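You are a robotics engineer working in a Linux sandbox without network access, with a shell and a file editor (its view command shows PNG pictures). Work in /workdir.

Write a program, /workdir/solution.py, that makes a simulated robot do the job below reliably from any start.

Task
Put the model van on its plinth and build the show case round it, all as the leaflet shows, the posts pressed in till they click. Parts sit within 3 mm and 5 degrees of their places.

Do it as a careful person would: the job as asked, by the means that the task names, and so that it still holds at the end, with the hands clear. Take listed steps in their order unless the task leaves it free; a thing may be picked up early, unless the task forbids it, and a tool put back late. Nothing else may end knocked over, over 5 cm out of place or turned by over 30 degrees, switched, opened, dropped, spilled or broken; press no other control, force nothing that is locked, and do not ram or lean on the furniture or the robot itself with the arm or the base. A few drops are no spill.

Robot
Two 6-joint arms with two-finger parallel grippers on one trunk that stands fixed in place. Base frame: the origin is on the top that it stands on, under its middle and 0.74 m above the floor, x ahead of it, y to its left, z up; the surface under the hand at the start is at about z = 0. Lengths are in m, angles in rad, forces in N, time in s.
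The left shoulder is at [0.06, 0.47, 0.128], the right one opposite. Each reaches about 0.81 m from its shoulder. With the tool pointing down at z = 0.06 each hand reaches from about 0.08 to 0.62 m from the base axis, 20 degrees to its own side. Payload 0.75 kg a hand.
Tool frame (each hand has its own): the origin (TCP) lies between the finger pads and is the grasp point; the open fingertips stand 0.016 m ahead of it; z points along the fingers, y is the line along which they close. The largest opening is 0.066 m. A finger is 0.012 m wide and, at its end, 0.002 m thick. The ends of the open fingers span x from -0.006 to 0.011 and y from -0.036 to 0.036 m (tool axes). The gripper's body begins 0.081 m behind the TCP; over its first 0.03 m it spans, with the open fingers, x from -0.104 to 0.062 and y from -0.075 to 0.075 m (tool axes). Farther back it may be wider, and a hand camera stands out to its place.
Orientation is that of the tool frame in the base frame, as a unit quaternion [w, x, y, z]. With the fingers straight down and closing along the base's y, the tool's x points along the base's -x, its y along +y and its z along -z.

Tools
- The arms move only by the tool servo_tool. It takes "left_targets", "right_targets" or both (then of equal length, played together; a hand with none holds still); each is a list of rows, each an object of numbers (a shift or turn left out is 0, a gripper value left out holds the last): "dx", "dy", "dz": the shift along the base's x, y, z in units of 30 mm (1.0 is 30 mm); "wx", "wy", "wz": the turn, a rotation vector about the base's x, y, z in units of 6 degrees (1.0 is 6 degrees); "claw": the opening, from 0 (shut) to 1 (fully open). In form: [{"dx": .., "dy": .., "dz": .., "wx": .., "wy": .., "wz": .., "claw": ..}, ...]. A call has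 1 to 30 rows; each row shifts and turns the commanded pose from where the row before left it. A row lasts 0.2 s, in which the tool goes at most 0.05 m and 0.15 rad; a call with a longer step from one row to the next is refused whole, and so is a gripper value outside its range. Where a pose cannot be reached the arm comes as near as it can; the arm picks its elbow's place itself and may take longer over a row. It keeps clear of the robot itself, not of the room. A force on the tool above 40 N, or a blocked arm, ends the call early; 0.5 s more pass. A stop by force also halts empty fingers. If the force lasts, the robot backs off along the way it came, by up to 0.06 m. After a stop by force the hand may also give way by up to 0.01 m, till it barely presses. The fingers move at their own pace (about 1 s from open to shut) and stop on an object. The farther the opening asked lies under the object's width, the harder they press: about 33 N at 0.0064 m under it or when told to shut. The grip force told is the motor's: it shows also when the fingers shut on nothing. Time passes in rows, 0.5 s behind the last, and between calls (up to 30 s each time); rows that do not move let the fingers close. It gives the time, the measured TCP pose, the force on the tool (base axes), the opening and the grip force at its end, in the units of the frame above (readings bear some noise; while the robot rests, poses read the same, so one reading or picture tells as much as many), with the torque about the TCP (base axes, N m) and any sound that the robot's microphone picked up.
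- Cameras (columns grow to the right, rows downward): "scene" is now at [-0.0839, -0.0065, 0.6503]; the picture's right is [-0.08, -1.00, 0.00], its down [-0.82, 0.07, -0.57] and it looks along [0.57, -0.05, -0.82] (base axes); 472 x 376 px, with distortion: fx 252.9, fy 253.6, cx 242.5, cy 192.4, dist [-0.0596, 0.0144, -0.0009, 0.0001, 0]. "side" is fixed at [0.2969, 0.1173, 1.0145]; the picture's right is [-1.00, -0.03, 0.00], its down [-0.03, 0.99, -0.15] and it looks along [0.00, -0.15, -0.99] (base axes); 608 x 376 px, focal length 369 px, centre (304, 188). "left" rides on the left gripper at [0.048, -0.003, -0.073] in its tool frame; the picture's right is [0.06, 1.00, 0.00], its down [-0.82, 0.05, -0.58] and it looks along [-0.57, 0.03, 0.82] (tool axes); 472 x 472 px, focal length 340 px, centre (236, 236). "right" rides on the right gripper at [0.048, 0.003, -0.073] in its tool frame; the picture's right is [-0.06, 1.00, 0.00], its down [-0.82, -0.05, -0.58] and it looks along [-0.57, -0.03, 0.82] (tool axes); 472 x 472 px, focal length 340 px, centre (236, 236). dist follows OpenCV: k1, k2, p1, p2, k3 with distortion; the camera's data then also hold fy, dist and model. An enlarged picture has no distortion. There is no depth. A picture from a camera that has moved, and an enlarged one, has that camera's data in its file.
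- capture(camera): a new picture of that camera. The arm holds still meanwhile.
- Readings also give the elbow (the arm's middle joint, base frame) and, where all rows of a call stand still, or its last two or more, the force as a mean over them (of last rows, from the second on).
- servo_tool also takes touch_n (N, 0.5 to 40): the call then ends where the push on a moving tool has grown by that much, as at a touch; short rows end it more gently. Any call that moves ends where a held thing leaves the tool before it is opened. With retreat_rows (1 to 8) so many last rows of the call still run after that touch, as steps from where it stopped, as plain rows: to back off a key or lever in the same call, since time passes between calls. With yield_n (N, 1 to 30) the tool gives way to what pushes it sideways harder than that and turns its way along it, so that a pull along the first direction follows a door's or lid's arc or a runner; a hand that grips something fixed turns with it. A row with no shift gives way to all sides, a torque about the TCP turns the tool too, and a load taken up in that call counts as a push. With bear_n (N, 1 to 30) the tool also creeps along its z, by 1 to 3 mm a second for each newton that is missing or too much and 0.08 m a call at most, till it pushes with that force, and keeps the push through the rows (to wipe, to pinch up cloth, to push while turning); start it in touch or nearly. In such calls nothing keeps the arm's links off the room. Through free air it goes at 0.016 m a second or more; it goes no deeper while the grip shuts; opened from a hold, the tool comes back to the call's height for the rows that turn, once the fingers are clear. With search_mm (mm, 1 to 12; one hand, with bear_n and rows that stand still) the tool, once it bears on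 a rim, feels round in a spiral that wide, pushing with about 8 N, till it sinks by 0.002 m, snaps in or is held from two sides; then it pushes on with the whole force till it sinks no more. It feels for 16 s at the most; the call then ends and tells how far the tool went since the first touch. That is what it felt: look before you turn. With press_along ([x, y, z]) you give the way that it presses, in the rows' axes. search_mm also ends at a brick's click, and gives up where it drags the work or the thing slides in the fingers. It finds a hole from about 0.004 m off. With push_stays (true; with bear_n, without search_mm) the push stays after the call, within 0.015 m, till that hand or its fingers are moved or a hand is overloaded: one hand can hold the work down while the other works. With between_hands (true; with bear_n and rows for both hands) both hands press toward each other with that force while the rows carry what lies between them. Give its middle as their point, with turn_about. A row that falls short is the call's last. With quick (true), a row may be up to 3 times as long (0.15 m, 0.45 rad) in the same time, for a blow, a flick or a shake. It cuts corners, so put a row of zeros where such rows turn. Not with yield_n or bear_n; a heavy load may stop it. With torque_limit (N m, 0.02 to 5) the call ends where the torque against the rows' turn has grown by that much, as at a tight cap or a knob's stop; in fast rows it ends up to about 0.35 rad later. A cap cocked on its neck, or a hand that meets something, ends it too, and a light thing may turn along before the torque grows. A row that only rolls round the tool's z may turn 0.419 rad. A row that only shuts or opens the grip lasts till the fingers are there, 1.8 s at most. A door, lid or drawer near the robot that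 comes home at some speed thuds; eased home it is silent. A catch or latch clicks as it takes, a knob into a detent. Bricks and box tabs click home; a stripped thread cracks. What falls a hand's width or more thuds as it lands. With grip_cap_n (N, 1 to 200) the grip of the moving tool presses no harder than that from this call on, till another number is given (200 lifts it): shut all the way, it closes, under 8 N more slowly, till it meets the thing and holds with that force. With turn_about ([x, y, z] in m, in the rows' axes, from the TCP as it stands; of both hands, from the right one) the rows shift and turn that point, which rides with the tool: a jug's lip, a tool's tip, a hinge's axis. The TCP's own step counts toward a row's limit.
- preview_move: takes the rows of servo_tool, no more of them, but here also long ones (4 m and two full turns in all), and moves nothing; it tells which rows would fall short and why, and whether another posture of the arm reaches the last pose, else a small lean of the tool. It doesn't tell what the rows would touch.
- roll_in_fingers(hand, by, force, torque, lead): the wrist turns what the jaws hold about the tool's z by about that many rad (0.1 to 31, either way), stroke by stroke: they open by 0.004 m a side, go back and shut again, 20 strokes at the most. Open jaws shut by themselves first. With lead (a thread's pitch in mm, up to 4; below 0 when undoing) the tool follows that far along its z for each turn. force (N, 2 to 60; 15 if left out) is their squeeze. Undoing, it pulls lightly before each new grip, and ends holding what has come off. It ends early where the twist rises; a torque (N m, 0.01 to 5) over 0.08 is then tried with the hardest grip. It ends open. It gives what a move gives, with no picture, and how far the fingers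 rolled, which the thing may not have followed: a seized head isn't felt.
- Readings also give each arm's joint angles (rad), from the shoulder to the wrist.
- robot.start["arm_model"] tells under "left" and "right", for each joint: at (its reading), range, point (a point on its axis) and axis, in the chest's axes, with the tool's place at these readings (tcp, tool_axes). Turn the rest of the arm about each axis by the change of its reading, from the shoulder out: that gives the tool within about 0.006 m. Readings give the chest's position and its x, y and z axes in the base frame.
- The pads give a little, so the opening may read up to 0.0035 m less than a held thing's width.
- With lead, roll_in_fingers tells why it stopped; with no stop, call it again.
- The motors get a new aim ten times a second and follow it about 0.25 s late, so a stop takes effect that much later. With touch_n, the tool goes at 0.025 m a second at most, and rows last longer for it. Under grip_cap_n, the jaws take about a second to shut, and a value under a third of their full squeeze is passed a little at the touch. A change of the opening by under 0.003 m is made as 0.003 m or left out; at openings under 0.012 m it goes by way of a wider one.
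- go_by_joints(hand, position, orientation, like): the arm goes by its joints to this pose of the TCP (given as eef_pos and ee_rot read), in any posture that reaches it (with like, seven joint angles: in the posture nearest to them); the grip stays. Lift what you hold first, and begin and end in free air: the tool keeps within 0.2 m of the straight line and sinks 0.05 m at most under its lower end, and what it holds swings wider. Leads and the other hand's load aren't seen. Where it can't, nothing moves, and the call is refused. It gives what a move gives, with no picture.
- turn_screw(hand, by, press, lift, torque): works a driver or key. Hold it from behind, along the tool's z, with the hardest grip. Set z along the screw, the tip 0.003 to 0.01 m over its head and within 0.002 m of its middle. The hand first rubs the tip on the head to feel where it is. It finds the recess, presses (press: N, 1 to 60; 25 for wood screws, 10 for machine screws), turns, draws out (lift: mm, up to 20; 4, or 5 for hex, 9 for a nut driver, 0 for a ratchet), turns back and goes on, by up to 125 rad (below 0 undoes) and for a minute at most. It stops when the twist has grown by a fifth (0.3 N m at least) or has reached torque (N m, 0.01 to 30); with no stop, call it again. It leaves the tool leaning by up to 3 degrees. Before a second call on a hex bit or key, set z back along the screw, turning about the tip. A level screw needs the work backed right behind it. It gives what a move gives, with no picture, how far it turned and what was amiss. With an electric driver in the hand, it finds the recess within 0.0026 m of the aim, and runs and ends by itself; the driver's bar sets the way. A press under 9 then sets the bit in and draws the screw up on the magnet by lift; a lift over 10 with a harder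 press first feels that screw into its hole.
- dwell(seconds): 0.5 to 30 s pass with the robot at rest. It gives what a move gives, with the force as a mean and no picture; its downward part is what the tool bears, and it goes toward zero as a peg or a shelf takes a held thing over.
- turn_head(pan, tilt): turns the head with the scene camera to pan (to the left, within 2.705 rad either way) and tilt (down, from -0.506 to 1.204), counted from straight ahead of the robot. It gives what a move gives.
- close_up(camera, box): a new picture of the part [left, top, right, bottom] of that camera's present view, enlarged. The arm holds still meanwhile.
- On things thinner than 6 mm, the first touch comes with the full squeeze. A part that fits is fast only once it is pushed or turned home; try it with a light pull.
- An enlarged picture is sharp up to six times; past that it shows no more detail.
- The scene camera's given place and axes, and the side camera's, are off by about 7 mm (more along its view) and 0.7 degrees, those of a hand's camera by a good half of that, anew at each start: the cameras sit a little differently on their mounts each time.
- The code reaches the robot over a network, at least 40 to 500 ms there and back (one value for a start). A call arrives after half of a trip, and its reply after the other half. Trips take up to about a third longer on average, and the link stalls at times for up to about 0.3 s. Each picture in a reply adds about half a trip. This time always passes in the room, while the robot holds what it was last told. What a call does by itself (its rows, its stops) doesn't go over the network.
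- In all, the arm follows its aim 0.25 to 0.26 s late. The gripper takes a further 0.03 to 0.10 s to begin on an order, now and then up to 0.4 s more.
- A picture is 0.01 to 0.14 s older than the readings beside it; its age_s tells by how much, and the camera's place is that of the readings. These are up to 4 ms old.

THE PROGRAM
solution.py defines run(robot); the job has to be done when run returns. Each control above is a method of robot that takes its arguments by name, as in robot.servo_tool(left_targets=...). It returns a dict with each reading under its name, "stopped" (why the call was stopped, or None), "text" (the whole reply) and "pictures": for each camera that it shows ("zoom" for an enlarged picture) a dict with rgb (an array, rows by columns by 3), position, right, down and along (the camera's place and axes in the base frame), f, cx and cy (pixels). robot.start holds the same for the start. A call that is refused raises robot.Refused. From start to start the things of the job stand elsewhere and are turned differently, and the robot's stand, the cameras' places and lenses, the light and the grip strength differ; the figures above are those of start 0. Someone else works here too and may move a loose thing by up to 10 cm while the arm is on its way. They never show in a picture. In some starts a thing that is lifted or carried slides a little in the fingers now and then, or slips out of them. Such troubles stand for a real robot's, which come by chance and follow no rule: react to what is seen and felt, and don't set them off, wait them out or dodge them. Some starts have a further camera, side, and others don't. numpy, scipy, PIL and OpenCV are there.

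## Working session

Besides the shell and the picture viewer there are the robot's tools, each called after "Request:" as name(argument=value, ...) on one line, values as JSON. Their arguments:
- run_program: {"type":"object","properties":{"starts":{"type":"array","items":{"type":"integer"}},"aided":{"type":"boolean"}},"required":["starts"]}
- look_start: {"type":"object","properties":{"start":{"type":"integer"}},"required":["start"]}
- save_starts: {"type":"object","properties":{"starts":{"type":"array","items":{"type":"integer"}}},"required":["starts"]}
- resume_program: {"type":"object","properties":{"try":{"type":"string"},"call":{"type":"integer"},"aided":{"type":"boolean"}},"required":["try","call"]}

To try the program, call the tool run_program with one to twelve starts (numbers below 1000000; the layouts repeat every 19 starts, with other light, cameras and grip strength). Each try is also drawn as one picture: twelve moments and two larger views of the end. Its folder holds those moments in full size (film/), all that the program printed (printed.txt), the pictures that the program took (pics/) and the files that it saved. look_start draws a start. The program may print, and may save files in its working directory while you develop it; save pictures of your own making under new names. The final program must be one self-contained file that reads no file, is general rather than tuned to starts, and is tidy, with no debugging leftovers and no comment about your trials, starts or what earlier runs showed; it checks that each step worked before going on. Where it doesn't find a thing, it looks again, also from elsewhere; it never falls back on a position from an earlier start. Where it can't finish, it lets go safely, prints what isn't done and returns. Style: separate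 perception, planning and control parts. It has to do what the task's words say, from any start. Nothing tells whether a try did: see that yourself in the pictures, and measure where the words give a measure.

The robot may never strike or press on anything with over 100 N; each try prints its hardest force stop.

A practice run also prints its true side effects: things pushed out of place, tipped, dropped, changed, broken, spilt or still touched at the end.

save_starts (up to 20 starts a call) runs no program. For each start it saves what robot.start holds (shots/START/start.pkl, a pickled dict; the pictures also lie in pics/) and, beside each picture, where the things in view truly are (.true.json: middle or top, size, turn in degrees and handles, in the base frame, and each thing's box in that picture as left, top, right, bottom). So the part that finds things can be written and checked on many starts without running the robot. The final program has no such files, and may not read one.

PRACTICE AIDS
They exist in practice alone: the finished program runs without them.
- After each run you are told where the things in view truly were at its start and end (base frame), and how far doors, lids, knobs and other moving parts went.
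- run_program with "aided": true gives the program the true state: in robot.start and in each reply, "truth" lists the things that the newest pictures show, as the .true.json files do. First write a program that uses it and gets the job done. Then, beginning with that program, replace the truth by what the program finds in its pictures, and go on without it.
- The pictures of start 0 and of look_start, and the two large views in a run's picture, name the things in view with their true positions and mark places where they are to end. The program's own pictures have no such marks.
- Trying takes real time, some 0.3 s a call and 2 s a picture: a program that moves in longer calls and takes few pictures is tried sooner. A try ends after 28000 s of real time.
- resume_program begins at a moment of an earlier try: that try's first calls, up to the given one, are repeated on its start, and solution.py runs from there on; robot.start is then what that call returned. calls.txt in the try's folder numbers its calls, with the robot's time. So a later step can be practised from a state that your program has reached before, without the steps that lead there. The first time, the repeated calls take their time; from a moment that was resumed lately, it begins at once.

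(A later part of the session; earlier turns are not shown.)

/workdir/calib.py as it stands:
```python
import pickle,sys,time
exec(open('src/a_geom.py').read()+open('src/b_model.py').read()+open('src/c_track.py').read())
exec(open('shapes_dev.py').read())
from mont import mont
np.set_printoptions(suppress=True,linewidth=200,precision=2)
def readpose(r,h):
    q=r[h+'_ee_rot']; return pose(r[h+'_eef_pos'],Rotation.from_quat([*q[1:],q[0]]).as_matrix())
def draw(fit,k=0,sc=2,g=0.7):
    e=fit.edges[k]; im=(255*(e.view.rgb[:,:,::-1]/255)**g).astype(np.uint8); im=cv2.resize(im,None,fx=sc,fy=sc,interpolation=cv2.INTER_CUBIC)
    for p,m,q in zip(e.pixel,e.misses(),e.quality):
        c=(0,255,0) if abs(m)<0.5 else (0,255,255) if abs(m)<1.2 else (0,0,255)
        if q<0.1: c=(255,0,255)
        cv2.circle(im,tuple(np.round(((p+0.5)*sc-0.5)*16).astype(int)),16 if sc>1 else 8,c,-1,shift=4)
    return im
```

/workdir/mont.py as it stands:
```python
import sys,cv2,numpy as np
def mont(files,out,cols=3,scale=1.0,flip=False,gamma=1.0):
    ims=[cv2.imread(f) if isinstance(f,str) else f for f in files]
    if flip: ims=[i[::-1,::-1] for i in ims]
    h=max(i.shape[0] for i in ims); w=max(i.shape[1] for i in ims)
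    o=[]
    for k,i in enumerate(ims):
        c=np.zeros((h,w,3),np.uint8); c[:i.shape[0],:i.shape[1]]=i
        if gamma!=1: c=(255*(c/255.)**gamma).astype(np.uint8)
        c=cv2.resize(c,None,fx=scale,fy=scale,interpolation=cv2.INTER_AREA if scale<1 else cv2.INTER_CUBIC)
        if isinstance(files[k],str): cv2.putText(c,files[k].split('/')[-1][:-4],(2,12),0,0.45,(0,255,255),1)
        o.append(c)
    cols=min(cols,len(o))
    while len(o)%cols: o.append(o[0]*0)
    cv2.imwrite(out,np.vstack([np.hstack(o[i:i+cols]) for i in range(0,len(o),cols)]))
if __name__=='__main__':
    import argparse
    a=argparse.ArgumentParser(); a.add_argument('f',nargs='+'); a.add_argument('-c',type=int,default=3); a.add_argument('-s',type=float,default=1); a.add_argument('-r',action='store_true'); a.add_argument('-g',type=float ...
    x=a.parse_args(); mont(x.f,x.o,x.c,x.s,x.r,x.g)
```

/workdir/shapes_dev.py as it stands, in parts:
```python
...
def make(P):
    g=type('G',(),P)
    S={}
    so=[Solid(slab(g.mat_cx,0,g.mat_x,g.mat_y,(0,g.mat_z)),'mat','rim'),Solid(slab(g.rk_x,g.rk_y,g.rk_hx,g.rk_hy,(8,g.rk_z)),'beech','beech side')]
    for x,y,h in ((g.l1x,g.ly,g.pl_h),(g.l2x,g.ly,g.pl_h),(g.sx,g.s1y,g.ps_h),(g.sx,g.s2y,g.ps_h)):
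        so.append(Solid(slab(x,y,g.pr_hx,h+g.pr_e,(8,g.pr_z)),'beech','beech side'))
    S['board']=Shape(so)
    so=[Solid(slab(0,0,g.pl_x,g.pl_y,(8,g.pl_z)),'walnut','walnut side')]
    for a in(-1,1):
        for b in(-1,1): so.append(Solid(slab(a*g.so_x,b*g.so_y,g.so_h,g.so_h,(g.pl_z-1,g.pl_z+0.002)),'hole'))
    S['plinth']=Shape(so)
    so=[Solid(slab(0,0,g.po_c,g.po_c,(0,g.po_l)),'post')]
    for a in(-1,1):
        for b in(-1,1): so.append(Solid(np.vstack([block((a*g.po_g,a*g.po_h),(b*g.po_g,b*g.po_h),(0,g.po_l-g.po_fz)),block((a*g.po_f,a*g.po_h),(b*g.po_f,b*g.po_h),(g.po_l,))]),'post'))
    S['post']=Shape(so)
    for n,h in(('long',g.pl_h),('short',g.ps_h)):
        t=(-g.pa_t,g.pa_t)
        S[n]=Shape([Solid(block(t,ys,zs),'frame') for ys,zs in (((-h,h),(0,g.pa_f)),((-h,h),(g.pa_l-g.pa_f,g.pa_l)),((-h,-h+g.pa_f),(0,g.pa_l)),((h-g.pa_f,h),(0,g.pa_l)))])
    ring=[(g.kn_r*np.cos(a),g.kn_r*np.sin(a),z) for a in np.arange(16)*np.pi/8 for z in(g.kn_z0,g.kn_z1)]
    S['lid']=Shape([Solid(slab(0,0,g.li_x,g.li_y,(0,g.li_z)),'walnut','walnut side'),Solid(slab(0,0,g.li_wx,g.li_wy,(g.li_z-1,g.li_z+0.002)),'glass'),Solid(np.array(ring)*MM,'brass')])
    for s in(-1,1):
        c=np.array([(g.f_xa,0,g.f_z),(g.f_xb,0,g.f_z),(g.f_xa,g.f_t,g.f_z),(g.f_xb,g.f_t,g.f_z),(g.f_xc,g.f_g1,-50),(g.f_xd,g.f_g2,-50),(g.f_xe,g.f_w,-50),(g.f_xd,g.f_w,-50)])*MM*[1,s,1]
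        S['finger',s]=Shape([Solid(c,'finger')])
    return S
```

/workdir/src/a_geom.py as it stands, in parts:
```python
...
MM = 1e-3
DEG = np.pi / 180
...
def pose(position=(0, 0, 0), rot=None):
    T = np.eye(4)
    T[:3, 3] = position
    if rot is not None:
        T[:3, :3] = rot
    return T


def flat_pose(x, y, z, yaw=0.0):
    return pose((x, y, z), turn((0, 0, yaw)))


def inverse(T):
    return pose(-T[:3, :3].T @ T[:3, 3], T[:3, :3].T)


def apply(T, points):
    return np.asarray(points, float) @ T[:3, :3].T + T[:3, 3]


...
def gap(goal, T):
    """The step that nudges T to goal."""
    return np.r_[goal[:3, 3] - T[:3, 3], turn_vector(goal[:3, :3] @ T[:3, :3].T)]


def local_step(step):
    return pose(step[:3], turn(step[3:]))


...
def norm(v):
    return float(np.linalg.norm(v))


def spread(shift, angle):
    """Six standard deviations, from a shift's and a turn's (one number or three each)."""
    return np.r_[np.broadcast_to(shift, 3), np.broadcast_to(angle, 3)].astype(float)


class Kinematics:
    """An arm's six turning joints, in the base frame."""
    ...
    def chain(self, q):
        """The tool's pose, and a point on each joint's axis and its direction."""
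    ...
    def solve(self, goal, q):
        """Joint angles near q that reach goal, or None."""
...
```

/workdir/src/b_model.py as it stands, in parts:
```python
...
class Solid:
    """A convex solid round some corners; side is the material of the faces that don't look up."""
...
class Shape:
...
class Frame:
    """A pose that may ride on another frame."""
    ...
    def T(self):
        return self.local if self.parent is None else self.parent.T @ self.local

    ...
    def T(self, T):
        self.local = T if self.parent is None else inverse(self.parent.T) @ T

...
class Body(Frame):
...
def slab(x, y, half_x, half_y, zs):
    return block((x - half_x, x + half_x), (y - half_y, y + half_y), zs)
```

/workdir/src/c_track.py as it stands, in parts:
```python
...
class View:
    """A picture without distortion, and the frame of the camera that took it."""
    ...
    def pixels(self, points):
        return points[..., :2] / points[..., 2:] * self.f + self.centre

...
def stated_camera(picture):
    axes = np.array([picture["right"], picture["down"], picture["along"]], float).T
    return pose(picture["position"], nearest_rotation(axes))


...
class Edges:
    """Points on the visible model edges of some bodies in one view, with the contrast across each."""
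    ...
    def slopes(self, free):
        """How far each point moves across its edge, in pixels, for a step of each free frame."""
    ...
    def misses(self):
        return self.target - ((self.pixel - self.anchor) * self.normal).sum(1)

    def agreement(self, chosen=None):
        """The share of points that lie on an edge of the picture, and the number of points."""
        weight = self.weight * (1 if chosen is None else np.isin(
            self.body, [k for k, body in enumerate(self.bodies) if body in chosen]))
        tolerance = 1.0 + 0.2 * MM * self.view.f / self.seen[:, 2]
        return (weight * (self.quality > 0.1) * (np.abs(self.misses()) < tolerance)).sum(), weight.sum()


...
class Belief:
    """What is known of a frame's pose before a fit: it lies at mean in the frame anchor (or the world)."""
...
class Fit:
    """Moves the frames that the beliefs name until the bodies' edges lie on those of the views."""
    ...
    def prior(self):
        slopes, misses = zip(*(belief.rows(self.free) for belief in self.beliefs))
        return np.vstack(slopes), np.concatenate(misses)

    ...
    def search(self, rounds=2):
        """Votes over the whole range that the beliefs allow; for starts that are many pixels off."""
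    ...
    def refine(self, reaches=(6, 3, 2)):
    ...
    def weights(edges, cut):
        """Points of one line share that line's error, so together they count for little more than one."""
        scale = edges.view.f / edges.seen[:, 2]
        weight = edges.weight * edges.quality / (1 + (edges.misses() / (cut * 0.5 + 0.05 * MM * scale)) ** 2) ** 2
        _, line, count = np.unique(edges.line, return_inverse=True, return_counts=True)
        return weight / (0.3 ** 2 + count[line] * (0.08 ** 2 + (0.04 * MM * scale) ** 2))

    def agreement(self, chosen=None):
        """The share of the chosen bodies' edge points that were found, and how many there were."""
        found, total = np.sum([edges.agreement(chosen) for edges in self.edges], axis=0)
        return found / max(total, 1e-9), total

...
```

```bash
cd /workdir; python3 - <<'E'
s=open('shapes_dev.py').read()
i=s.index('    for s in(-1,1):\n        c=np.array([(g.f_xa')
s=s[:i]+'''    for s in(-1,1):
        tip=np.array([(7.9,0,14.4),(-2.04,0,14.4),(7.9,1.7,14.4),(-2.04,1.7,14.4)])*MM*[1,s,1]
        base=np.array([(31.5,6.6,-50),(-25.65,6.6,-50),(20.35,30.8,-50),(-14.5,30.8,-50)])*MM*[1,s,1]
        S['finger',s]=Shape([Solid(np.vstack([tip,tip+1.27*(base-tip)]),'finger',traced=False)],[tip[:2],(tip[1],tip[1]+0.6*(base[1]-tip[1])),(tip[2],tip[2]+0.4*(base[2]-tip[2]))])
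    return S
'''
open('shapes_dev.py','w').write(s)
E
cat >> calib.py <<'E'
def kit(P,lid=None):
    S=make(P); g=type('G',(),P)
    B=[Body('board',S['board'],np.eye(4)),Body('plinth',S['plinth'],np.eye(4))]
    B+=[Body('post',S['post'],pose(np.array([g.rk_x,g.rk_y+50*(i-1.5),g.po_z])*MM)) for i in range(4)]
    B+=[Body(n,S[n],pose(np.array([x,y,g.pa_z])*MM)) for n,x,y in(('long',g.l1x,g.ly),('long',g.l2x,g.ly),('short',g.sx,g.s1y),('short',g.sx,g.s2y))]
    return S,B
def fingers(S,hand,o): return [Body('finger',S['finger',s],pose((0,s*(o/2-0.07*MM),0)),hand) for s in(-1,1)]
E
cat > cal_b.py <<'E'
exec(open('calib.py').read())
L=pickle.load(open('runs/008_start0/log.pkl','rb'))
S,B=kit(P); W=pose((-0.338,0.02,0))
lid=Body('lid',S['lid'],W@flat_pose(0.217,0.186,0.008,85*DEG))
van=Body('van',Shape([Solid(slab(0,0,26,62,(0,48)),'hidden')]),W@flat_pose(0.468,-0.079,0.008,218*DEG))
out=[];cams={}
for i,l in enumerate(L):
    if l['tag'] not in('view','sc') or i==0: continue
    t=time.time()
    h=l['cam']; C=W@stated_camera(l['pic']); bodies=B+[lid,van]
    if h=='scene': cam=fr=Frame(C); sp=spread(7*MM,1*DEG)
    else:
        fr=Frame(W@readpose(l['read'],h)); cam=Frame(inverse(fr.T)@C,fr); bodies=bodies+fingers(S,fr,0.066); sp=spread(8*MM,2.5*DEG)
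    T0=fr.T.copy(); v=View(l['pic'],cam)
    f=Fit([v],bodies,B,[Belief(fr,sp)]).search().refine()
    d=gap(fr.T,T0); print(i,h,d[:3]/MM,d[3:]/DEG,np.array(f.agreement()),np.sqrt(np.diag(f.covariance))/[MM,MM,MM,DEG,DEG,DEG],round(time.time()-t,2))
    out.append(draw(f,sc=1)); cams[i]=(fr.T,cam.T)
pickle.dump(cams,open('cams.pkl','wb'))
mont(out[:12],'pics/m.png',4)
E
python3 cal_b.py
```

```text
1 scene [-3.8   3.13  0.76] [-0.46 -0.03  0.25] [  1.  232.5] [0.96 1.4  0.78 0.1  0.09 0.05] 0.14
2 scene [-4.88  4.05 -3.22] [-0.57 -0.28  0.32] [  0.84 683.35] [0.5  0.85 0.51 0.05 0.05 0.04] 0.2
3 scene [-3.36  3.73  1.92] [-0.49  0.05  0.21] [  0.88 456.2 ] [0.57 0.9  0.85 0.06 0.06 0.04] 0.17
4 scene [-1.4   9.64  5.22] [-0.76  0.3   0.04] [  0.87 825.1 ] [0.43 0.81 0.68 0.06 0.05 0.03] 0.19
5 scene [-0.49 -2.95 -6.32] [-0.25 -0.17  0.59] [  0.92 287.75] [0.66 1.2  1.22 0.08 0.08 0.05] 0.11
6 scene [-2.75  3.75  2.55] [-0.51  0.11  0.23] [  1.  158.4] [2.58 2.21 1.36 0.16 0.21 0.09] 0.07
13 left [5.31 5.66 1.34] [ 3.69 -1.45  0.77] [  0.91 205.95] [0.19 0.31 0.38 0.12 0.09 0.06] 0.15
14 left [ 7.36  6.19 -3.24] [ 3.78 -1.58  0.73] [  0.83 481.2 ] [0.1  0.1  0.1  0.04 0.04 0.02] 0.2
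15 left [ 1.78  3.41 -9.37] [ 3.9  -0.13 -0.84] [  0.88 496.55] [0.12 0.13 0.12 0.03 0.05 0.02] 0.18
16 left [ 8.13  5.16 -4.41] [ 2.97 -1.52  0.69] [  0.91 426.8 ] [0.17 0.13 0.12 0.03 0.05 0.03] 0.18
17 left [ 4.48  7.28 -2.58] [ 4.05 -0.97  0.14] [  0.83 342.7 ] [0.12 0.15 0.13 0.05 0.05 0.06] 0.18
18 left [9.1  5.23 0.97] [ 2.86 -1.8   0.48] [  0.77 366.4 ] [0.23 0.19 0.27 0.05 0.1  0.08] 0.2
19 left [ 2.12  5.17 -3.68] [ 4.73 -1.56  0.74] [  0.83 316.4 ] [0.08 0.21 0.32 0.07 0.07 0.03] 0.15
20 left [ 3.65  6.04 -6.71] [ 5.23 -0.53  0.73] [  0.74 246.45] [0.07 0.14 0.29 0.07 0.07 0.07] 0.22
21 left [ 4.89  7.28 -3.52] [ 4.14 -1.85  0.33] [  0.77 292.6 ] [0.15 0.1  0.16 0.04 0.08 0.03] 0.2
22 left [ 8.7   8.47 -0.48] [ 3.7  -1.48  0.23] [  0.96 214.55] [0.3  0.24 0.36 0.06 0.06 0.05] 0.17
23 left [ 5.13 -0.02 -2.6 ] [ 0.99 -1.6   1.63] [ 0.93 83.1 ] [5.37 6.07 6.39 1.77 1.78 0.9 ] 0.06
24 left [ 0.55  2.35 -8.41] [4.49 0.05 0.19] [  0.91 449.3 ] [0.18 0.16 0.23 0.04 0.05 0.03] 0.2
25 left [ 4.45  1.53 -5.27] [ 3.48 -0.26  0.35] [  0.7 328. ] [0.13 0.24 0.26 0.06 0.06 0.03] 0.15
32 right [-8.32  4.22  0.11] [4.1  3.   0.12] [  0.85 266.1 ] [0.12 0.2  0.13 0.07 0.05 0.03] 0.14
33 right [-8.79  3.55  0.36] [ 3.71  3.03 -0.11] [  0.92 318.55] [0.12 0.09 0.11 0.02 0.04 0.02] 0.23
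34 right [-0.98  1.88  7.59] [ 3.83  1.22 -1.37] [  0.87 257.65] [0.16 0.16 0.13 0.03 0.05 0.03] 0.16
35 right [-8.01  2.65  0.23] [ 3.1   2.85 -0.03] [  0.89 357.5 ] [0.2  0.13 0.12 0.03 0.05 0.03] 0.2
36 right [-6.91  3.32 -1.66] [4.54 1.23 0.32] [  0.99 134.6 ] [0.32 0.33 0.7  0.22 0.28 0.09] 0.08
37 right [-4.04  2.69  3.65] [ 4.62  1.07 -0.25] [  0.88 149.2 ] [0.19 0.16 0.23 0.04 0.07 0.03] 0.21
38 right [-6.18  1.85  1.1 ] [4.4  1.67 0.03] [  0.96 206.2 ] [0.12 0.09 0.12 0.02 0.05 0.03] 0.23
39 right [-10.45   5.15  -2.92] [ 4.14 -0.89  0.04] [  0.87 162.55] [0.28 0.23 0.23 0.12 0.18 0.05] 0.1
40 right [-5.97  4.25 -2.43] [4.38 1.22 0.79] [  0.73 324.25] [0.16 0.09 0.29 0.06 0.1  0.03] 0.2
41 right [-7.11  7.56  0.19] [ 4.96  1.15 -0.83] [  0.55 945.65] [0.05 0.15 0.09 0.07 0.03 0.02] 0.24
42 right [-10.86   6.07   3.47] [ 4.69  2.45 -0.58] [  0.63 851.15] [0.07 0.15 0.15 0.04 0.03 0.03] 0.22
43 right [-5.87  6.11  0.57] [ 4.76  0.63 -0.82] [  0.72 788.65] [0.07 0.06 0.08 0.01 0.04 0.01] 0.25
44 right [-3.67  5.71  0.33] [ 4.82  2.81 -0.82] [  0.73 704.1 ] [0.12 0.11 0.08 0.05 0.07 0.02] 0.17
45 right [-11.38   3.39   4.26] [ 5.82 -1.57 -0.13] [  0.76 717.55] [0.12 0.17 0.09 0.08 0.06 0.02] 0.25
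```

View /workdir/pics/m.png

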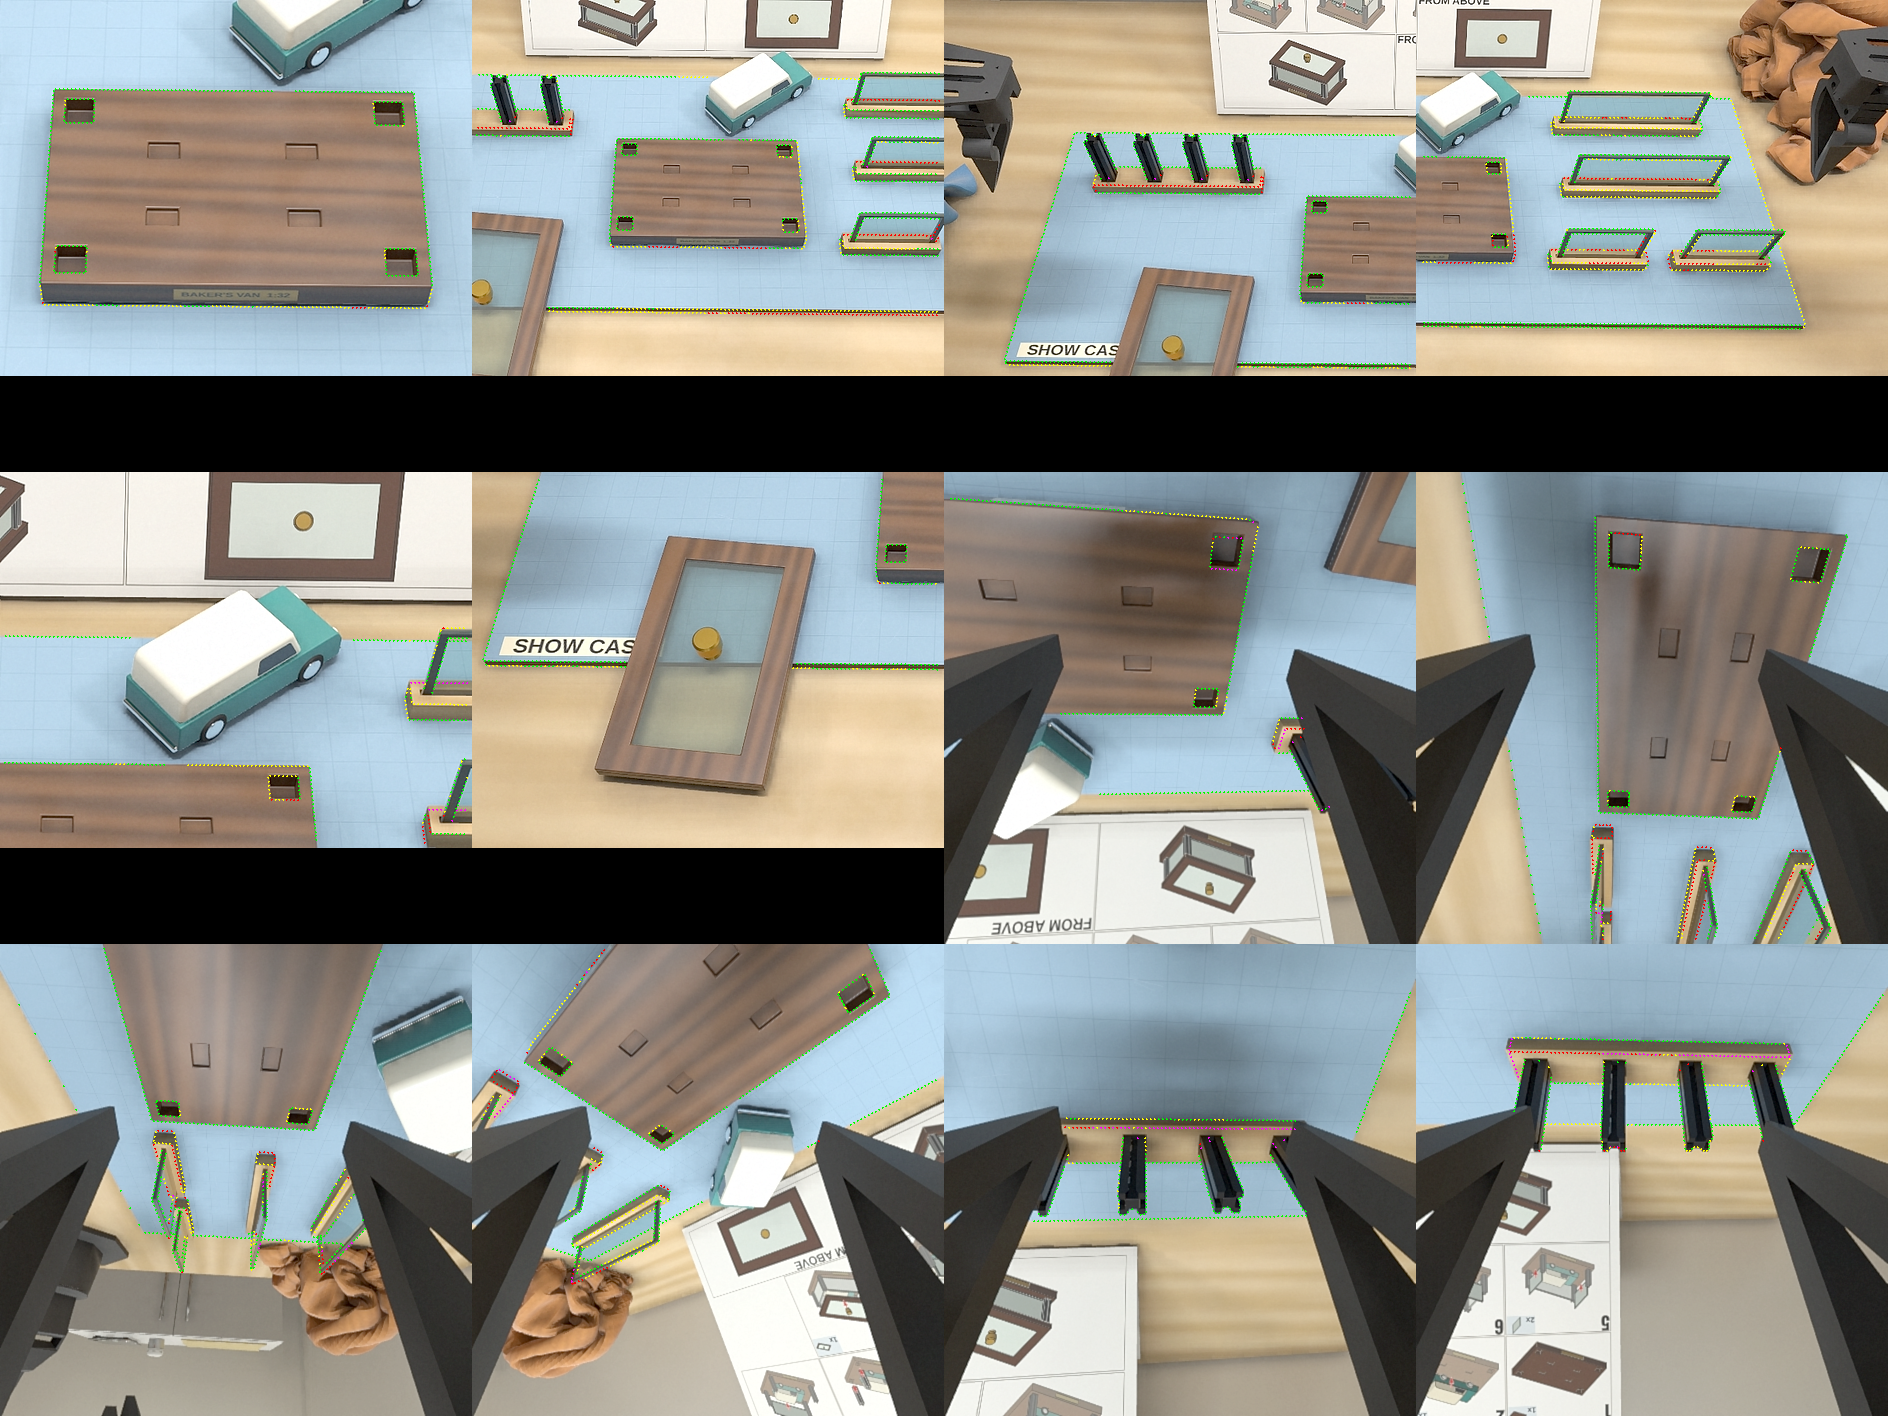

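```bash
cd /workdir; cat >> calib.py <<'E'
def bundle(P,names,build,items,iters=(4,3,2,2),sig=2.0):
    """items: dicts with view, frames(beliefs); build(P,item)->(bodies,wanted)."""
    P=dict(P)
    for reach in iters:
        H=np.eye(len(names))/sig**2; g=np.zeros(len(names)); ag=[]
        for it in items:
            bodies,wanted=build(P,it)
            f=Fit(it['views'],bodies,wanted,it['beliefs']).refine((reach,)); it['fit']=f; ag.append(f.agreement()[0])
            Hc=np.linalg.inv(f.covariance); Hx=np.zeros((len(Hc),len(names))); Hp=np.zeros((len(names),)*2); gp=np.zeros(len(names))
            alt=[build({**P,n:P[n]+0.01},it)[0] for n in names]
            for e in f.edges:
                if not len(e.body): continue
                base=np.concatenate([apply(b.T,b.shape.lines) for b in bodies]); st=np.cumsum([0]+[len(b.shape.lines) for b in bodies]); li=st[e.body]+e.line%1000
                sh=np.linalg.norm(e.world-base[li,0],axis=1)/np.linalg.norm(base[li,1]-base[li,0],axis=1)
                Jp=np.zeros((len(li),len(names)))
                for k,bb in enumerate(alt):
                    a=np.concatenate([apply(b.T,b.shape.lines) for b in bb]); assert a.shape==base.shape,names[k]
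                    w=a[li,0]+sh[:,None]*(a[li,1]-a[li,0]); Jp[:,k]=((e.view.pixels(apply(inverse(e.view.camera.T),w))-e.pixel)*e.normal).sum(1)/0.01
                w=f.weights(e,reach*0.6); Jc=e.slopes(f.free)
                Hx+=Jc.T@(Jp*w[:,None]); Hp+=Jp.T@(Jp*w[:,None]); gp+=Jp.T@(w*e.misses())
            H+=Hp-Hx.T@f.covariance@Hx; g+=gp
        d=np.linalg.solve(H,g)
        for n,v in zip(names,d): P[n]=round(P[n]+v,3)
        print(reach,'agree',np.mean(ag).round(3))
    sd=np.sqrt(np.diag(np.linalg.inv(H))); print(', '.join(f'{n}={P[n]:.2f}({s:.2f})' for n,s in zip(names,sd)))
    return P
import functools
_make=make
@functools.lru_cache(200)
def _mk(k): return _make(dict(k))
def make(P): return _mk(tuple(P.items()))
E
cat > cal_b2.py <<'E'
exec(open('calib.py').read())
L=pickle.load(open('runs/008_start0/log.pkl','rb')); cams=pickle.load(open('cams.pkl','rb'))
W=pose((-0.338,0.02,0))
van=Body('van',Shape([Solid(slab(0,0,26,62,(0,48)),'hidden')]),W@flat_pose(0.468,-0.079,0.008,218*DEG))
lid=Body('lid',Shape([Solid(slab(0,0,58,93,(0,12)),'hidden')]),W@flat_pose(0.217,0.186,0.008,85*DEG))
items=[]; sc=Frame(cams[2][0]); items.append(dict(views=[View(L[i]['pic'],sc) for i in range(1,7)],beliefs=[Belief(sc,spread(7*MM,1*DEG))],hand=None))
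for i,(T,C) in cams.items():
    if L[i]['cam']=='scene' or i==23: continue
    fr=Frame(T); items.append(dict(i=i,views=[View(L[i]['pic'],Frame(inverse(T)@C,fr))],beliefs=[Belief(fr,spread(8*MM,2.5*DEG))],hand=fr))
def build(P,it):
    S,B=kit(P); return B+[van,lid]+(fingers(S,it['hand'],0.066) if it['hand'] else []),B
P.update(rk_hx=12,rk_hy=91,rk_z=19,pr_hx=8,pr_e=8)
names='mat_x mat_y mat_cx mat_z pl_x pl_y so_h rk_hx rk_hy rk_z pr_hx pr_e pr_z po_h po_c po_f po_l pl_h ps_h pa_l pa_t pa_f'.split()
P=bundle(P,names,build,items,iters=(5,4,3,2,2))
pickle.dump({it['i']:(it['hand'].T,it['views'][0].camera.T) for it in items[1:]}|{'sc':sc.T},open('cams2.pkl','wb'))
mont([draw(items[k]['fit'],sc=2) for k in (6,-3)],'pics/m.png',2)
E
time python3 cal_b2.py
```

```text
5 agree 0.817
4 agree 0.946
3 agree 0.953
2 agree 0.941
2 agree 0.933
mat_x=144.70(0.04), mat_y=369.54(0.07), mat_cx=19.83(0.04), mat_z=10.84(0.05), pl_x=59.78(0.03), pl_y=94.46(0.03), so_h=7.68(0.03), rk_hx=13.98(0.02), rk_hy=91.97(0.05), rk_z=21.30(0.05), pr_hx=8.89(0.01), pr_e=6.60(0.03), pr_z=23.47(nan), po_h=6.87(0.01), po_c=3.31(0.06), po_f=3.28(0.05), po_l=74.56(0.07), pl_h=75.28(0.03), ps_h=40.27(0.03), pa_l=63.04(nan), pa_t=1.47(0.01), pa_f=3.93(0.03)<string>:46: RuntimeWarning: invalid value encountered in sqrt

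real	0m7.368s
user	0m7.213s
sys	0m0.245s
```

View /workdir/pics/m.png

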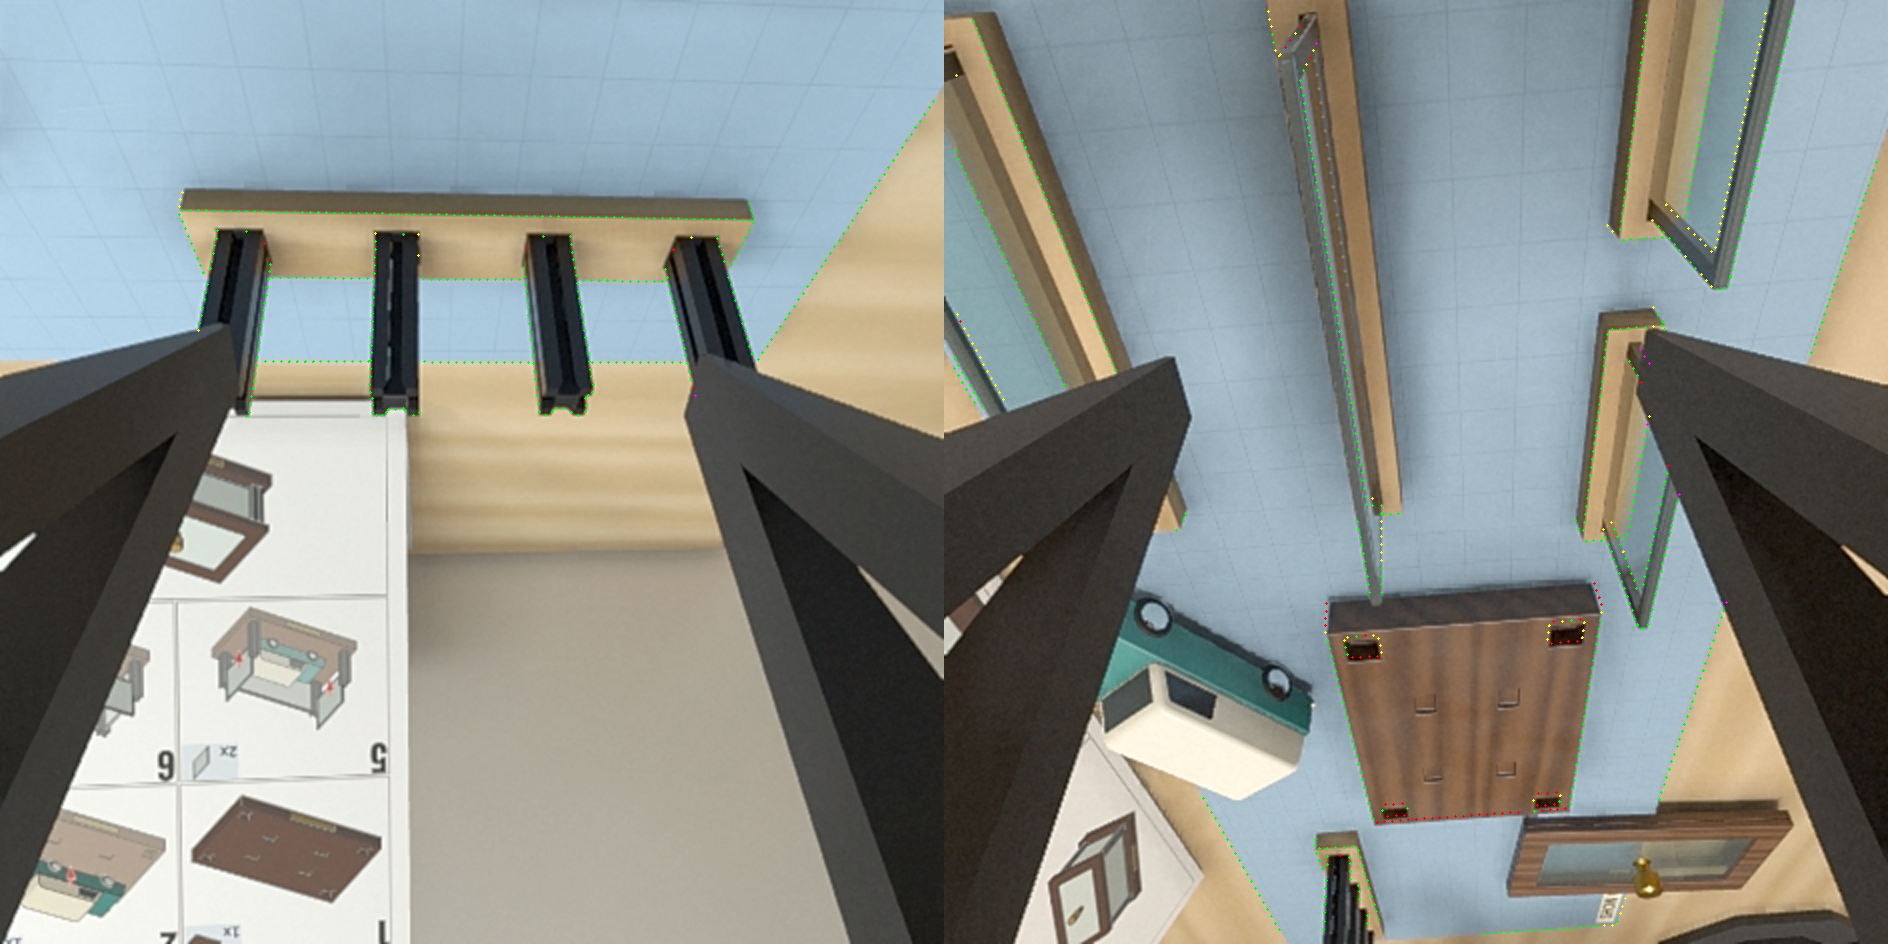

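```bash
cd /workdir; python3 - <<'E'
s=open('calib.py').read()
s=s.replace("Hc=np.linalg.inv(f.covariance);","A,_=f.prior(); Hc=A.T@A; gc=np.zeros(len(Hc));")
s=s.replace("gp+=Jp.T@(w*e.misses())","gp+=Jp.T@(w*e.misses()); Hc+=Jc.T@(Jc*w[:,None]); gc+=Jc.T@(w*e.misses())")
s=s.replace("H+=Hp-Hx.T@f.covariance@Hx; g+=gp","Ci=np.linalg.inv(Hc); H+=Hp-Hx.T@Ci@Hx; g+=gp-Hx.T@Ci@gc")
open('calib.py','w').write(s)
s=open('cal_b2.py').read()
s=s.replace("rk_hx=12,rk_hy=91,rk_z=19,pr_hx=8,pr_e=8","rk_hx=14,rk_hy=92,rk_z=19,pr_hx=9,pr_e=6.5").replace("so_h rk_hx","so_h so_x so_y rk_hx").replace("(5,4,3,2,2)","(5,4,3,2,2,2)").replace("mont([draw","0 and mont([draw")
open('cal_b2.py','w').write(s)
E
time python3 cal_b2.py
```

```text
5 agree 0.927
4 agree 0.95
3 agree 0.955
2 agree 0.955
2 agree 0.962
2 agree 0.958
mat_x=144.77(0.03), mat_y=369.56(0.06), mat_cx=19.96(0.03), mat_z=8.35(0.06), pl_x=58.88(0.03), pl_y=93.90(0.03), so_h=7.54(0.02), so_x=45.03(0.03), so_y=80.05(0.03), rk_hx=13.96(0.02), rk_hy=91.83(0.05), rk_z=19.11(0.06), pr_hx=8.92(0.01), pr_e=6.44(0.03), pr_z=21.14(0.04), po_h=6.86(0.01), po_c=3.31(0.06), po_f=3.21(0.05), po_l=72.25(0.06), pl_h=75.36(0.02), ps_h=40.34(0.03), pa_l=60.45(0.05), pa_t=1.47(0.01), pa_f=4.20(0.03)
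real	0m7.779s
user	0m7.818s
sys	0m0.148s
```

```bash
cd /workdir; python3 - <<'E'
s=open('shapes_dev.py').read()
s=s.replace("def make(P):","P.update(mat_x=144.8,mat_y=369.7,pl_x=58.9,pl_y=93.9,so_h=7.55,rk_hx=13.95,rk_hy=91.9,rk_z=19,pr_hx=8.92,pr_e=6.45,po_h=6.88,pl_h=75.4,ps_h=40.4,pa_l=60.4,pa_t=1.47,pa_f=4.2)\ndef make(P):",1)
open('shapes_dev.py','w').write(s)
E
cat > cal_arm.py <<'E'
exec(open('calib.py').read())
from scipy.optimize import least_squares
L=pickle.load(open('runs/008_start0/log.pkl','rb')); cams=pickle.load(open('cams2.pkl','rb')); st=pickle.load(open('shots/0/start.pkl','rb'))
W=pose((-0.338,0.02,0))
for h in('left','right'):
    k=Kinematics(st['arm_model'][h],np.array([0,0,0.128])); D=[]
    for i in cams:
        if i=='sc' or L[i]['cam']!=h: continue
        r=L[i]['read']; T=readpose(r,h); q=k.solve(T,np.array(r[h+'_joint angles'])[k.JOINTS]); D.append((q,inverse(T)@stated_camera(L[i]['pic']),cams[i][1]))
    for mode in(0,1):
        def res(x,raw=False):
            o=[]
            for q,M,C in D:
                T,pts,ax=k.chain(q); lev=lambda j,p:np.cross(p-pts[j],[0,0,-1])@ax[j]
                grip=T[:3,3]-0.11*T[:3,2]
                tau=np.array([0]+[lev(j,grip)+(lev(j,pts[3])*0.8 if j<3 else 0)+(lev(j,pts[2]) if j<2 else 0) for j in range(1,6)])
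                o.append(gap(C,W@k.chain(q+x[:6]*DEG+mode*x[12:18]*DEG*tau/np.array([1,1,.5,.1,.1,.1]))[0]@M@local_step(x[6:12]*[MM,MM,MM,DEG,DEG,DEG]))/[MM,MM,MM,DEG,DEG,DEG])
            if raw: return np.array(o)
            return np.r_[(np.array(o)/[.3,.3,.3,.1,.1,.1]).ravel(),x[:6]/3,x[6:9]/3,x[9:12]/.4,x[12:]/2]
        x=least_squares(res,np.zeros(18),loss='soft_l1').x; print(h,mode,x); print(res(x,True).std(0))
    print(res(x,True))
E
python3 cal_arm.py
```

```text
left 0 [ 0.61  1.62 -2.07 -3.6   2.99  1.41  2.49 -0.96  0.96 -0.18 -0.34 -0.33  0.    0.    0.    0.    0.    0.  ]
[0.7  1.35 1.34 0.07 0.08 0.15]
left 1 [ 0.61  2.58 -2.05 -3.61  2.86  1.44  2.57 -0.6   0.37 -0.19 -0.4  -0.35 -0.   -0.94  0.06 -0.41  0.07 -0.  ]
[0.71 1.49 0.35 0.15 0.11 0.12]
[[ 1.49 -0.97  0.03  0.33  0.12  0.04]
 [-0.07  0.18  0.1   0.11 -0.03 -0.05]
 [-1.19 -0.17  0.64  0.15 -0.03  0.21]
 [ 0.31  0.48 -0.07  0.02  0.12 -0.07]
 [-1.19 -0.75  0.16  0.01 -0.24 -0.05]
 [ 0.08  1.86 -0.76 -0.32  0.04 -0.16]
 [ 0.87 -1.56  0.3   0.09  0.11 -0.01]
 [ 0.17 -0.24  0.11  0.01  0.09  0.02]
 [ 0.35  0.26  0.01  0.01  0.01 -0.  ]
 [ 0.23  2.97 -0.47 -0.1  -0.07 -0.03]
 [ 0.29 -2.57  0.35  0.11  0.12  0.29]
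 [-0.05 -1.97 -0.22 -0.02  0.21 -0.11]]
right 0 [-1.   -1.55  1.92  4.47 -2.23 -1.52  0.62 -2.59  1.38  0.06  0.22  0.    0.    0.    0.    0.    0.    0.  ]
[1.24 1.64 2.61 0.19 0.32 0.06]
right 1 [-1.05 -2.77  0.53  4.49 -1.86 -1.56  1.1  -3.53  2.79  0.01  0.17 -0.01 -0.    1.19  1.36  0.88 -0.62  0.  ]
[1.46 1.6  1.36 0.23 0.44 0.05]
[[-0.86  0.33 -0.86  0.05 -0.02 -0.  ]
 [-0.68  1.88 -0.48 -0.09 -0.01  0.03]
 [ 0.33  0.02  0.88  0.01  0.05  0.01]
 [-1.28  1.35 -0.01 -0.4  -0.03  0.04]
 [-3.75 -3.15 -4.51  0.24 -1.41 -0.04]
 [-0.15 -1.59  0.2   0.29 -0.23  0.  ]
 [-1.11 -0.93  0.04  0.19 -0.21  0.01]
 [-0.91 -1.45 -1.6   0.01 -0.44 -0.18]
 [-1.4  -3.   -0.45  0.37 -0.34 -0.03]
 [ 1.76 -0.52  0.77  0.01  0.31  0.01]
 [ 0.93  1.38  1.26 -0.3   0.44  0.03]
 [ 2.48 -0.24  0.3   0.02  0.37  0.02]
 [-0.01 -0.12 -0.06 -0.04  0.16  0.  ]
 [-0.04 -3.14  0.17  0.47 -0.1  -0.02]]
```

```bash
cd /workdir; cat > cal_step.py <<'E'
exec(open('calib.py').read())
L=pickle.load(open('runs/005_start0/log.pkl','rb'))
S,B=kit(P); W=pose((-0.338,0.02,0))
lid=Body('lid',S['lid'],W@flat_pose(0.217,0.186,0.008,85*DEG))
van=Body('van',Shape([Solid(slab(0,0,26,62,(0,48)),'hidden')]),W@flat_pose(0.468,-0.079,0.008,218*DEG))
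for i,l in enumerate(L):
    h=l['cam']; C=W@stated_camera(l['pic'])
    fr=Frame(W@readpose(l['read'],h)); cam=Frame(inverse(fr.T)@C,fr); bodies=B+[lid,van]+fingers(S,fr,0.066); sp=spread(8*MM,2.5*DEG)
    T0=fr.T.copy(); v=View(l['pic'],cam)
    f=Fit([v],bodies,B,[Belief(fr,sp)]).search().refine()
    d=gap(fr.T,T0); print(i,T0[:3,3]/MM,d[:3]/MM,d[3:]/DEG,np.array(f.agreement()))
E
python3 cal_step.py
```

```text
0 [-37.8  81.6 113.3] [ 7.51  6.28 -3.41] [ 3.85 -1.36  0.19] [  0.97 359.55]
1 [-37.9  81.7 112.8] [ 7.34  6.09 -3.34] [ 3.86 -1.37  0.2 ] [  0.98 352.85]
2 [-37.7  81.5 112.1] [ 7.17  6.21 -3.27] [ 3.88 -1.38  0.2 ] [  0.97 358.15]
3 [-36.6  82.1 111. ] [ 7.42  6.05 -3.43] [ 3.88 -1.37  0.2 ] [  0.98 345.1 ]
4 [-36.4  81.8 111. ] [ 7.38  6.06 -3.43] [ 3.89 -1.37  0.2 ] [  0.98 346.4 ]
5 [-36.5  81.8 111. ] [ 7.46  6.16 -3.42] [ 3.88 -1.36  0.2 ] [  0.98 346.1 ]
6 [-36.9  81.7 110.8] [ 7.43  6.12 -3.45] [ 3.89 -1.38  0.2 ] [  0.98 347.55]
7 [-37.4  81.6 110.5] [ 7.16  6.14 -3.24] [ 3.89 -1.38  0.19] [  0.97 345.55]
8 [-38.5  83.3 107.8] [ 7.2   6.31 -3.35] [ 3.88 -1.36  0.16] [  0.98 315.7 ]
9 [-39.2  83.9 106.4] [ 7.38  6.38 -3.58] [ 3.88 -1.34  0.16] [  0.98 309.35]
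10 [-39.5  84.3 105.9] [ 7.46  6.15 -3.43] [ 3.9  -1.39  0.15] [  0.98 307.2 ]
11 [-39.5  85.  106. ] [ 7.42  6.11 -3.42] [ 3.9  -1.38  0.15] [  0.97 309.2 ]
12 [-39.5  84.4 106.5] [ 7.28  6.4  -3.37] [ 3.87 -1.37  0.16] [  0.98 310.35]
13 [-38.7  83.5 108.5] [ 7.24  6.12 -3.38] [ 3.88 -1.34  0.18] [  0.98 322.05]
14 [-38.7  83.2 108.8] [ 7.19  6.14 -3.46] [ 3.88 -1.35  0.19] [  0.98 326.4 ]
15 [-39.2  82.7 110. ] [ 7.48  6.36 -3.34] [ 3.87 -1.37  0.18] [  0.98 336.55]
16 [-39.3  82.8 110.2] [ 7.48  6.37 -3.33] [ 3.86 -1.38  0.18] [  0.97 337.25]
17 [-39.4  82.9 110.5] [ 7.37  6.31 -3.3 ] [ 3.86 -1.38  0.19] [  0.98 337.25]
18 [-39.1  81.7 111.8] [ 7.36  6.4  -3.49] [ 3.88 -1.38  0.21] [  0.98 345.65]
19 [-39.   81.4 111.8] [ 7.3   6.34 -3.48] [ 3.89 -1.39  0.22] [  0.98 349.25]
20 [-38.7  80.9 111.7] [ 7.14  6.21 -3.47] [ 3.9  -1.39  0.23] [  0.98 356.4 ]
21 [-38.5  80.5 111.4] [ 7.17  6.28 -3.47] [ 3.89 -1.38  0.22] [  0.98 356.7 ]
```

```bash
cd /workdir; python3 - <<'E'
s=open('shapes_dev.py').read()
s=s.replace("def make(P):","""P.update(v_x=21.5,v_y0=-57,v_y1=58,v_z0=6,v_z1=25,v_zb=24,v_r=2,v_yb=55,c_x0=21,c_x1=18,c_y0=-56,c_y1=28,c_y2=-53,c_y3=18,c_z=47,c_r=3,w_y0=-35,w_y1=35,w_r=9.5,w_z=9.5,w_x=24,h_r=6)
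def rounded(x,y0,y1,z,r): return [(s*(x-a),y,z) for s in(-1,1) for a,b in((0,r),(0.3*r,0.3*r),(r,0)) for y in(y0+b,y1-b)]
def make(P):""",1)
s=s.replace("    return S\n","""    r=g.v_r; low=rounded(g.v_x,g.v_y0,g.v_y1,g.v_z0,r)+rounded(g.v_x,g.v_y0,g.v_y1,g.v_z1-r,r)+rounded(g.v_x-0.6*r,g.v_y0+0.6*r,g.v_y1-0.6*r,g.v_z1,r)
    r=g.c_r; cab=rounded(g.c_x0,g.c_y0,g.c_y1,g.v_z1,r)+rounded(g.c_x1,g.c_y2,g.c_y3,g.c_z-0.7*r,r)+rounded(g.c_x1-0.7*r,g.c_y2+0.7*r,g.c_y3-0.7*r,g.c_z,r)
    so=[Solid(np.array(low)*MM,'teal'),Solid(np.array(cab)*MM,'cream')]
    for s in(-1,1):
        for y in(g.w_y0,g.w_y1):
            for rad,xs,m in((g.w_r,(g.w_x-7,g.w_x),'tyre'),(g.h_r,(g.w_x-1,g.w_x+0.01),'hub')):
                so.append(Solid(np.array([(s*x,y+rad*np.cos(a),g.w_z+rad*np.sin(a)) for x in xs for a in np.arange(12)*np.pi/6])*MM,m))
    S['van']=Shape(so)
    return S
""")
open('shapes_dev.py','w').write(s)
E
cat > ov_van.py <<'E'
exec(open('calib.py').read())
L=pickle.load(open('runs/008_start0/log.pkl','rb')); cams=pickle.load(open('cams2.pkl','rb'))
W=pose((-0.338,0.02,0)); S,B=kit(P)
van=Body('van',S['van'],W@flat_pose(0.468,-0.079,0.008,218*DEG))
def wire(view,bodies,b,size=460,pad=1.1):
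    e=Edges(view,bodies,[b],spacing=1.5); c=(e.pixel.min(0)+e.pixel.max(0))/2; r=np.ptp(e.pixel,axis=0).max()/2*pad; sc=size/2/r
    im=cv2.warpAffine((255*(view.rgb[:,:,::-1]/255)**0.7).astype(np.uint8),np.array([[sc,0,size/2-sc*c[0]],[0,sc,size/2-sc*c[1]]]),(size,size),flags=cv2.INTER_CUBIC)
    for p in (e.pixel-c)*sc+size/2: cv2.circle(im,tuple(np.round(p*16).astype(int)),8,(0,0,255),-1,shift=4)
    return im
if __name__=='__main__':
  o=[]
  for i in (5,36,37,38,39,40,24,25):
    v=View(L[i]['pic'],Frame(cams['sc'] if i<7 else cams[i][1])); o.append(wire(v,B+[van],van))
  mont(o,'pics/m.png',4)
E
python3 ov_van.py
```

```text
(no output)
```

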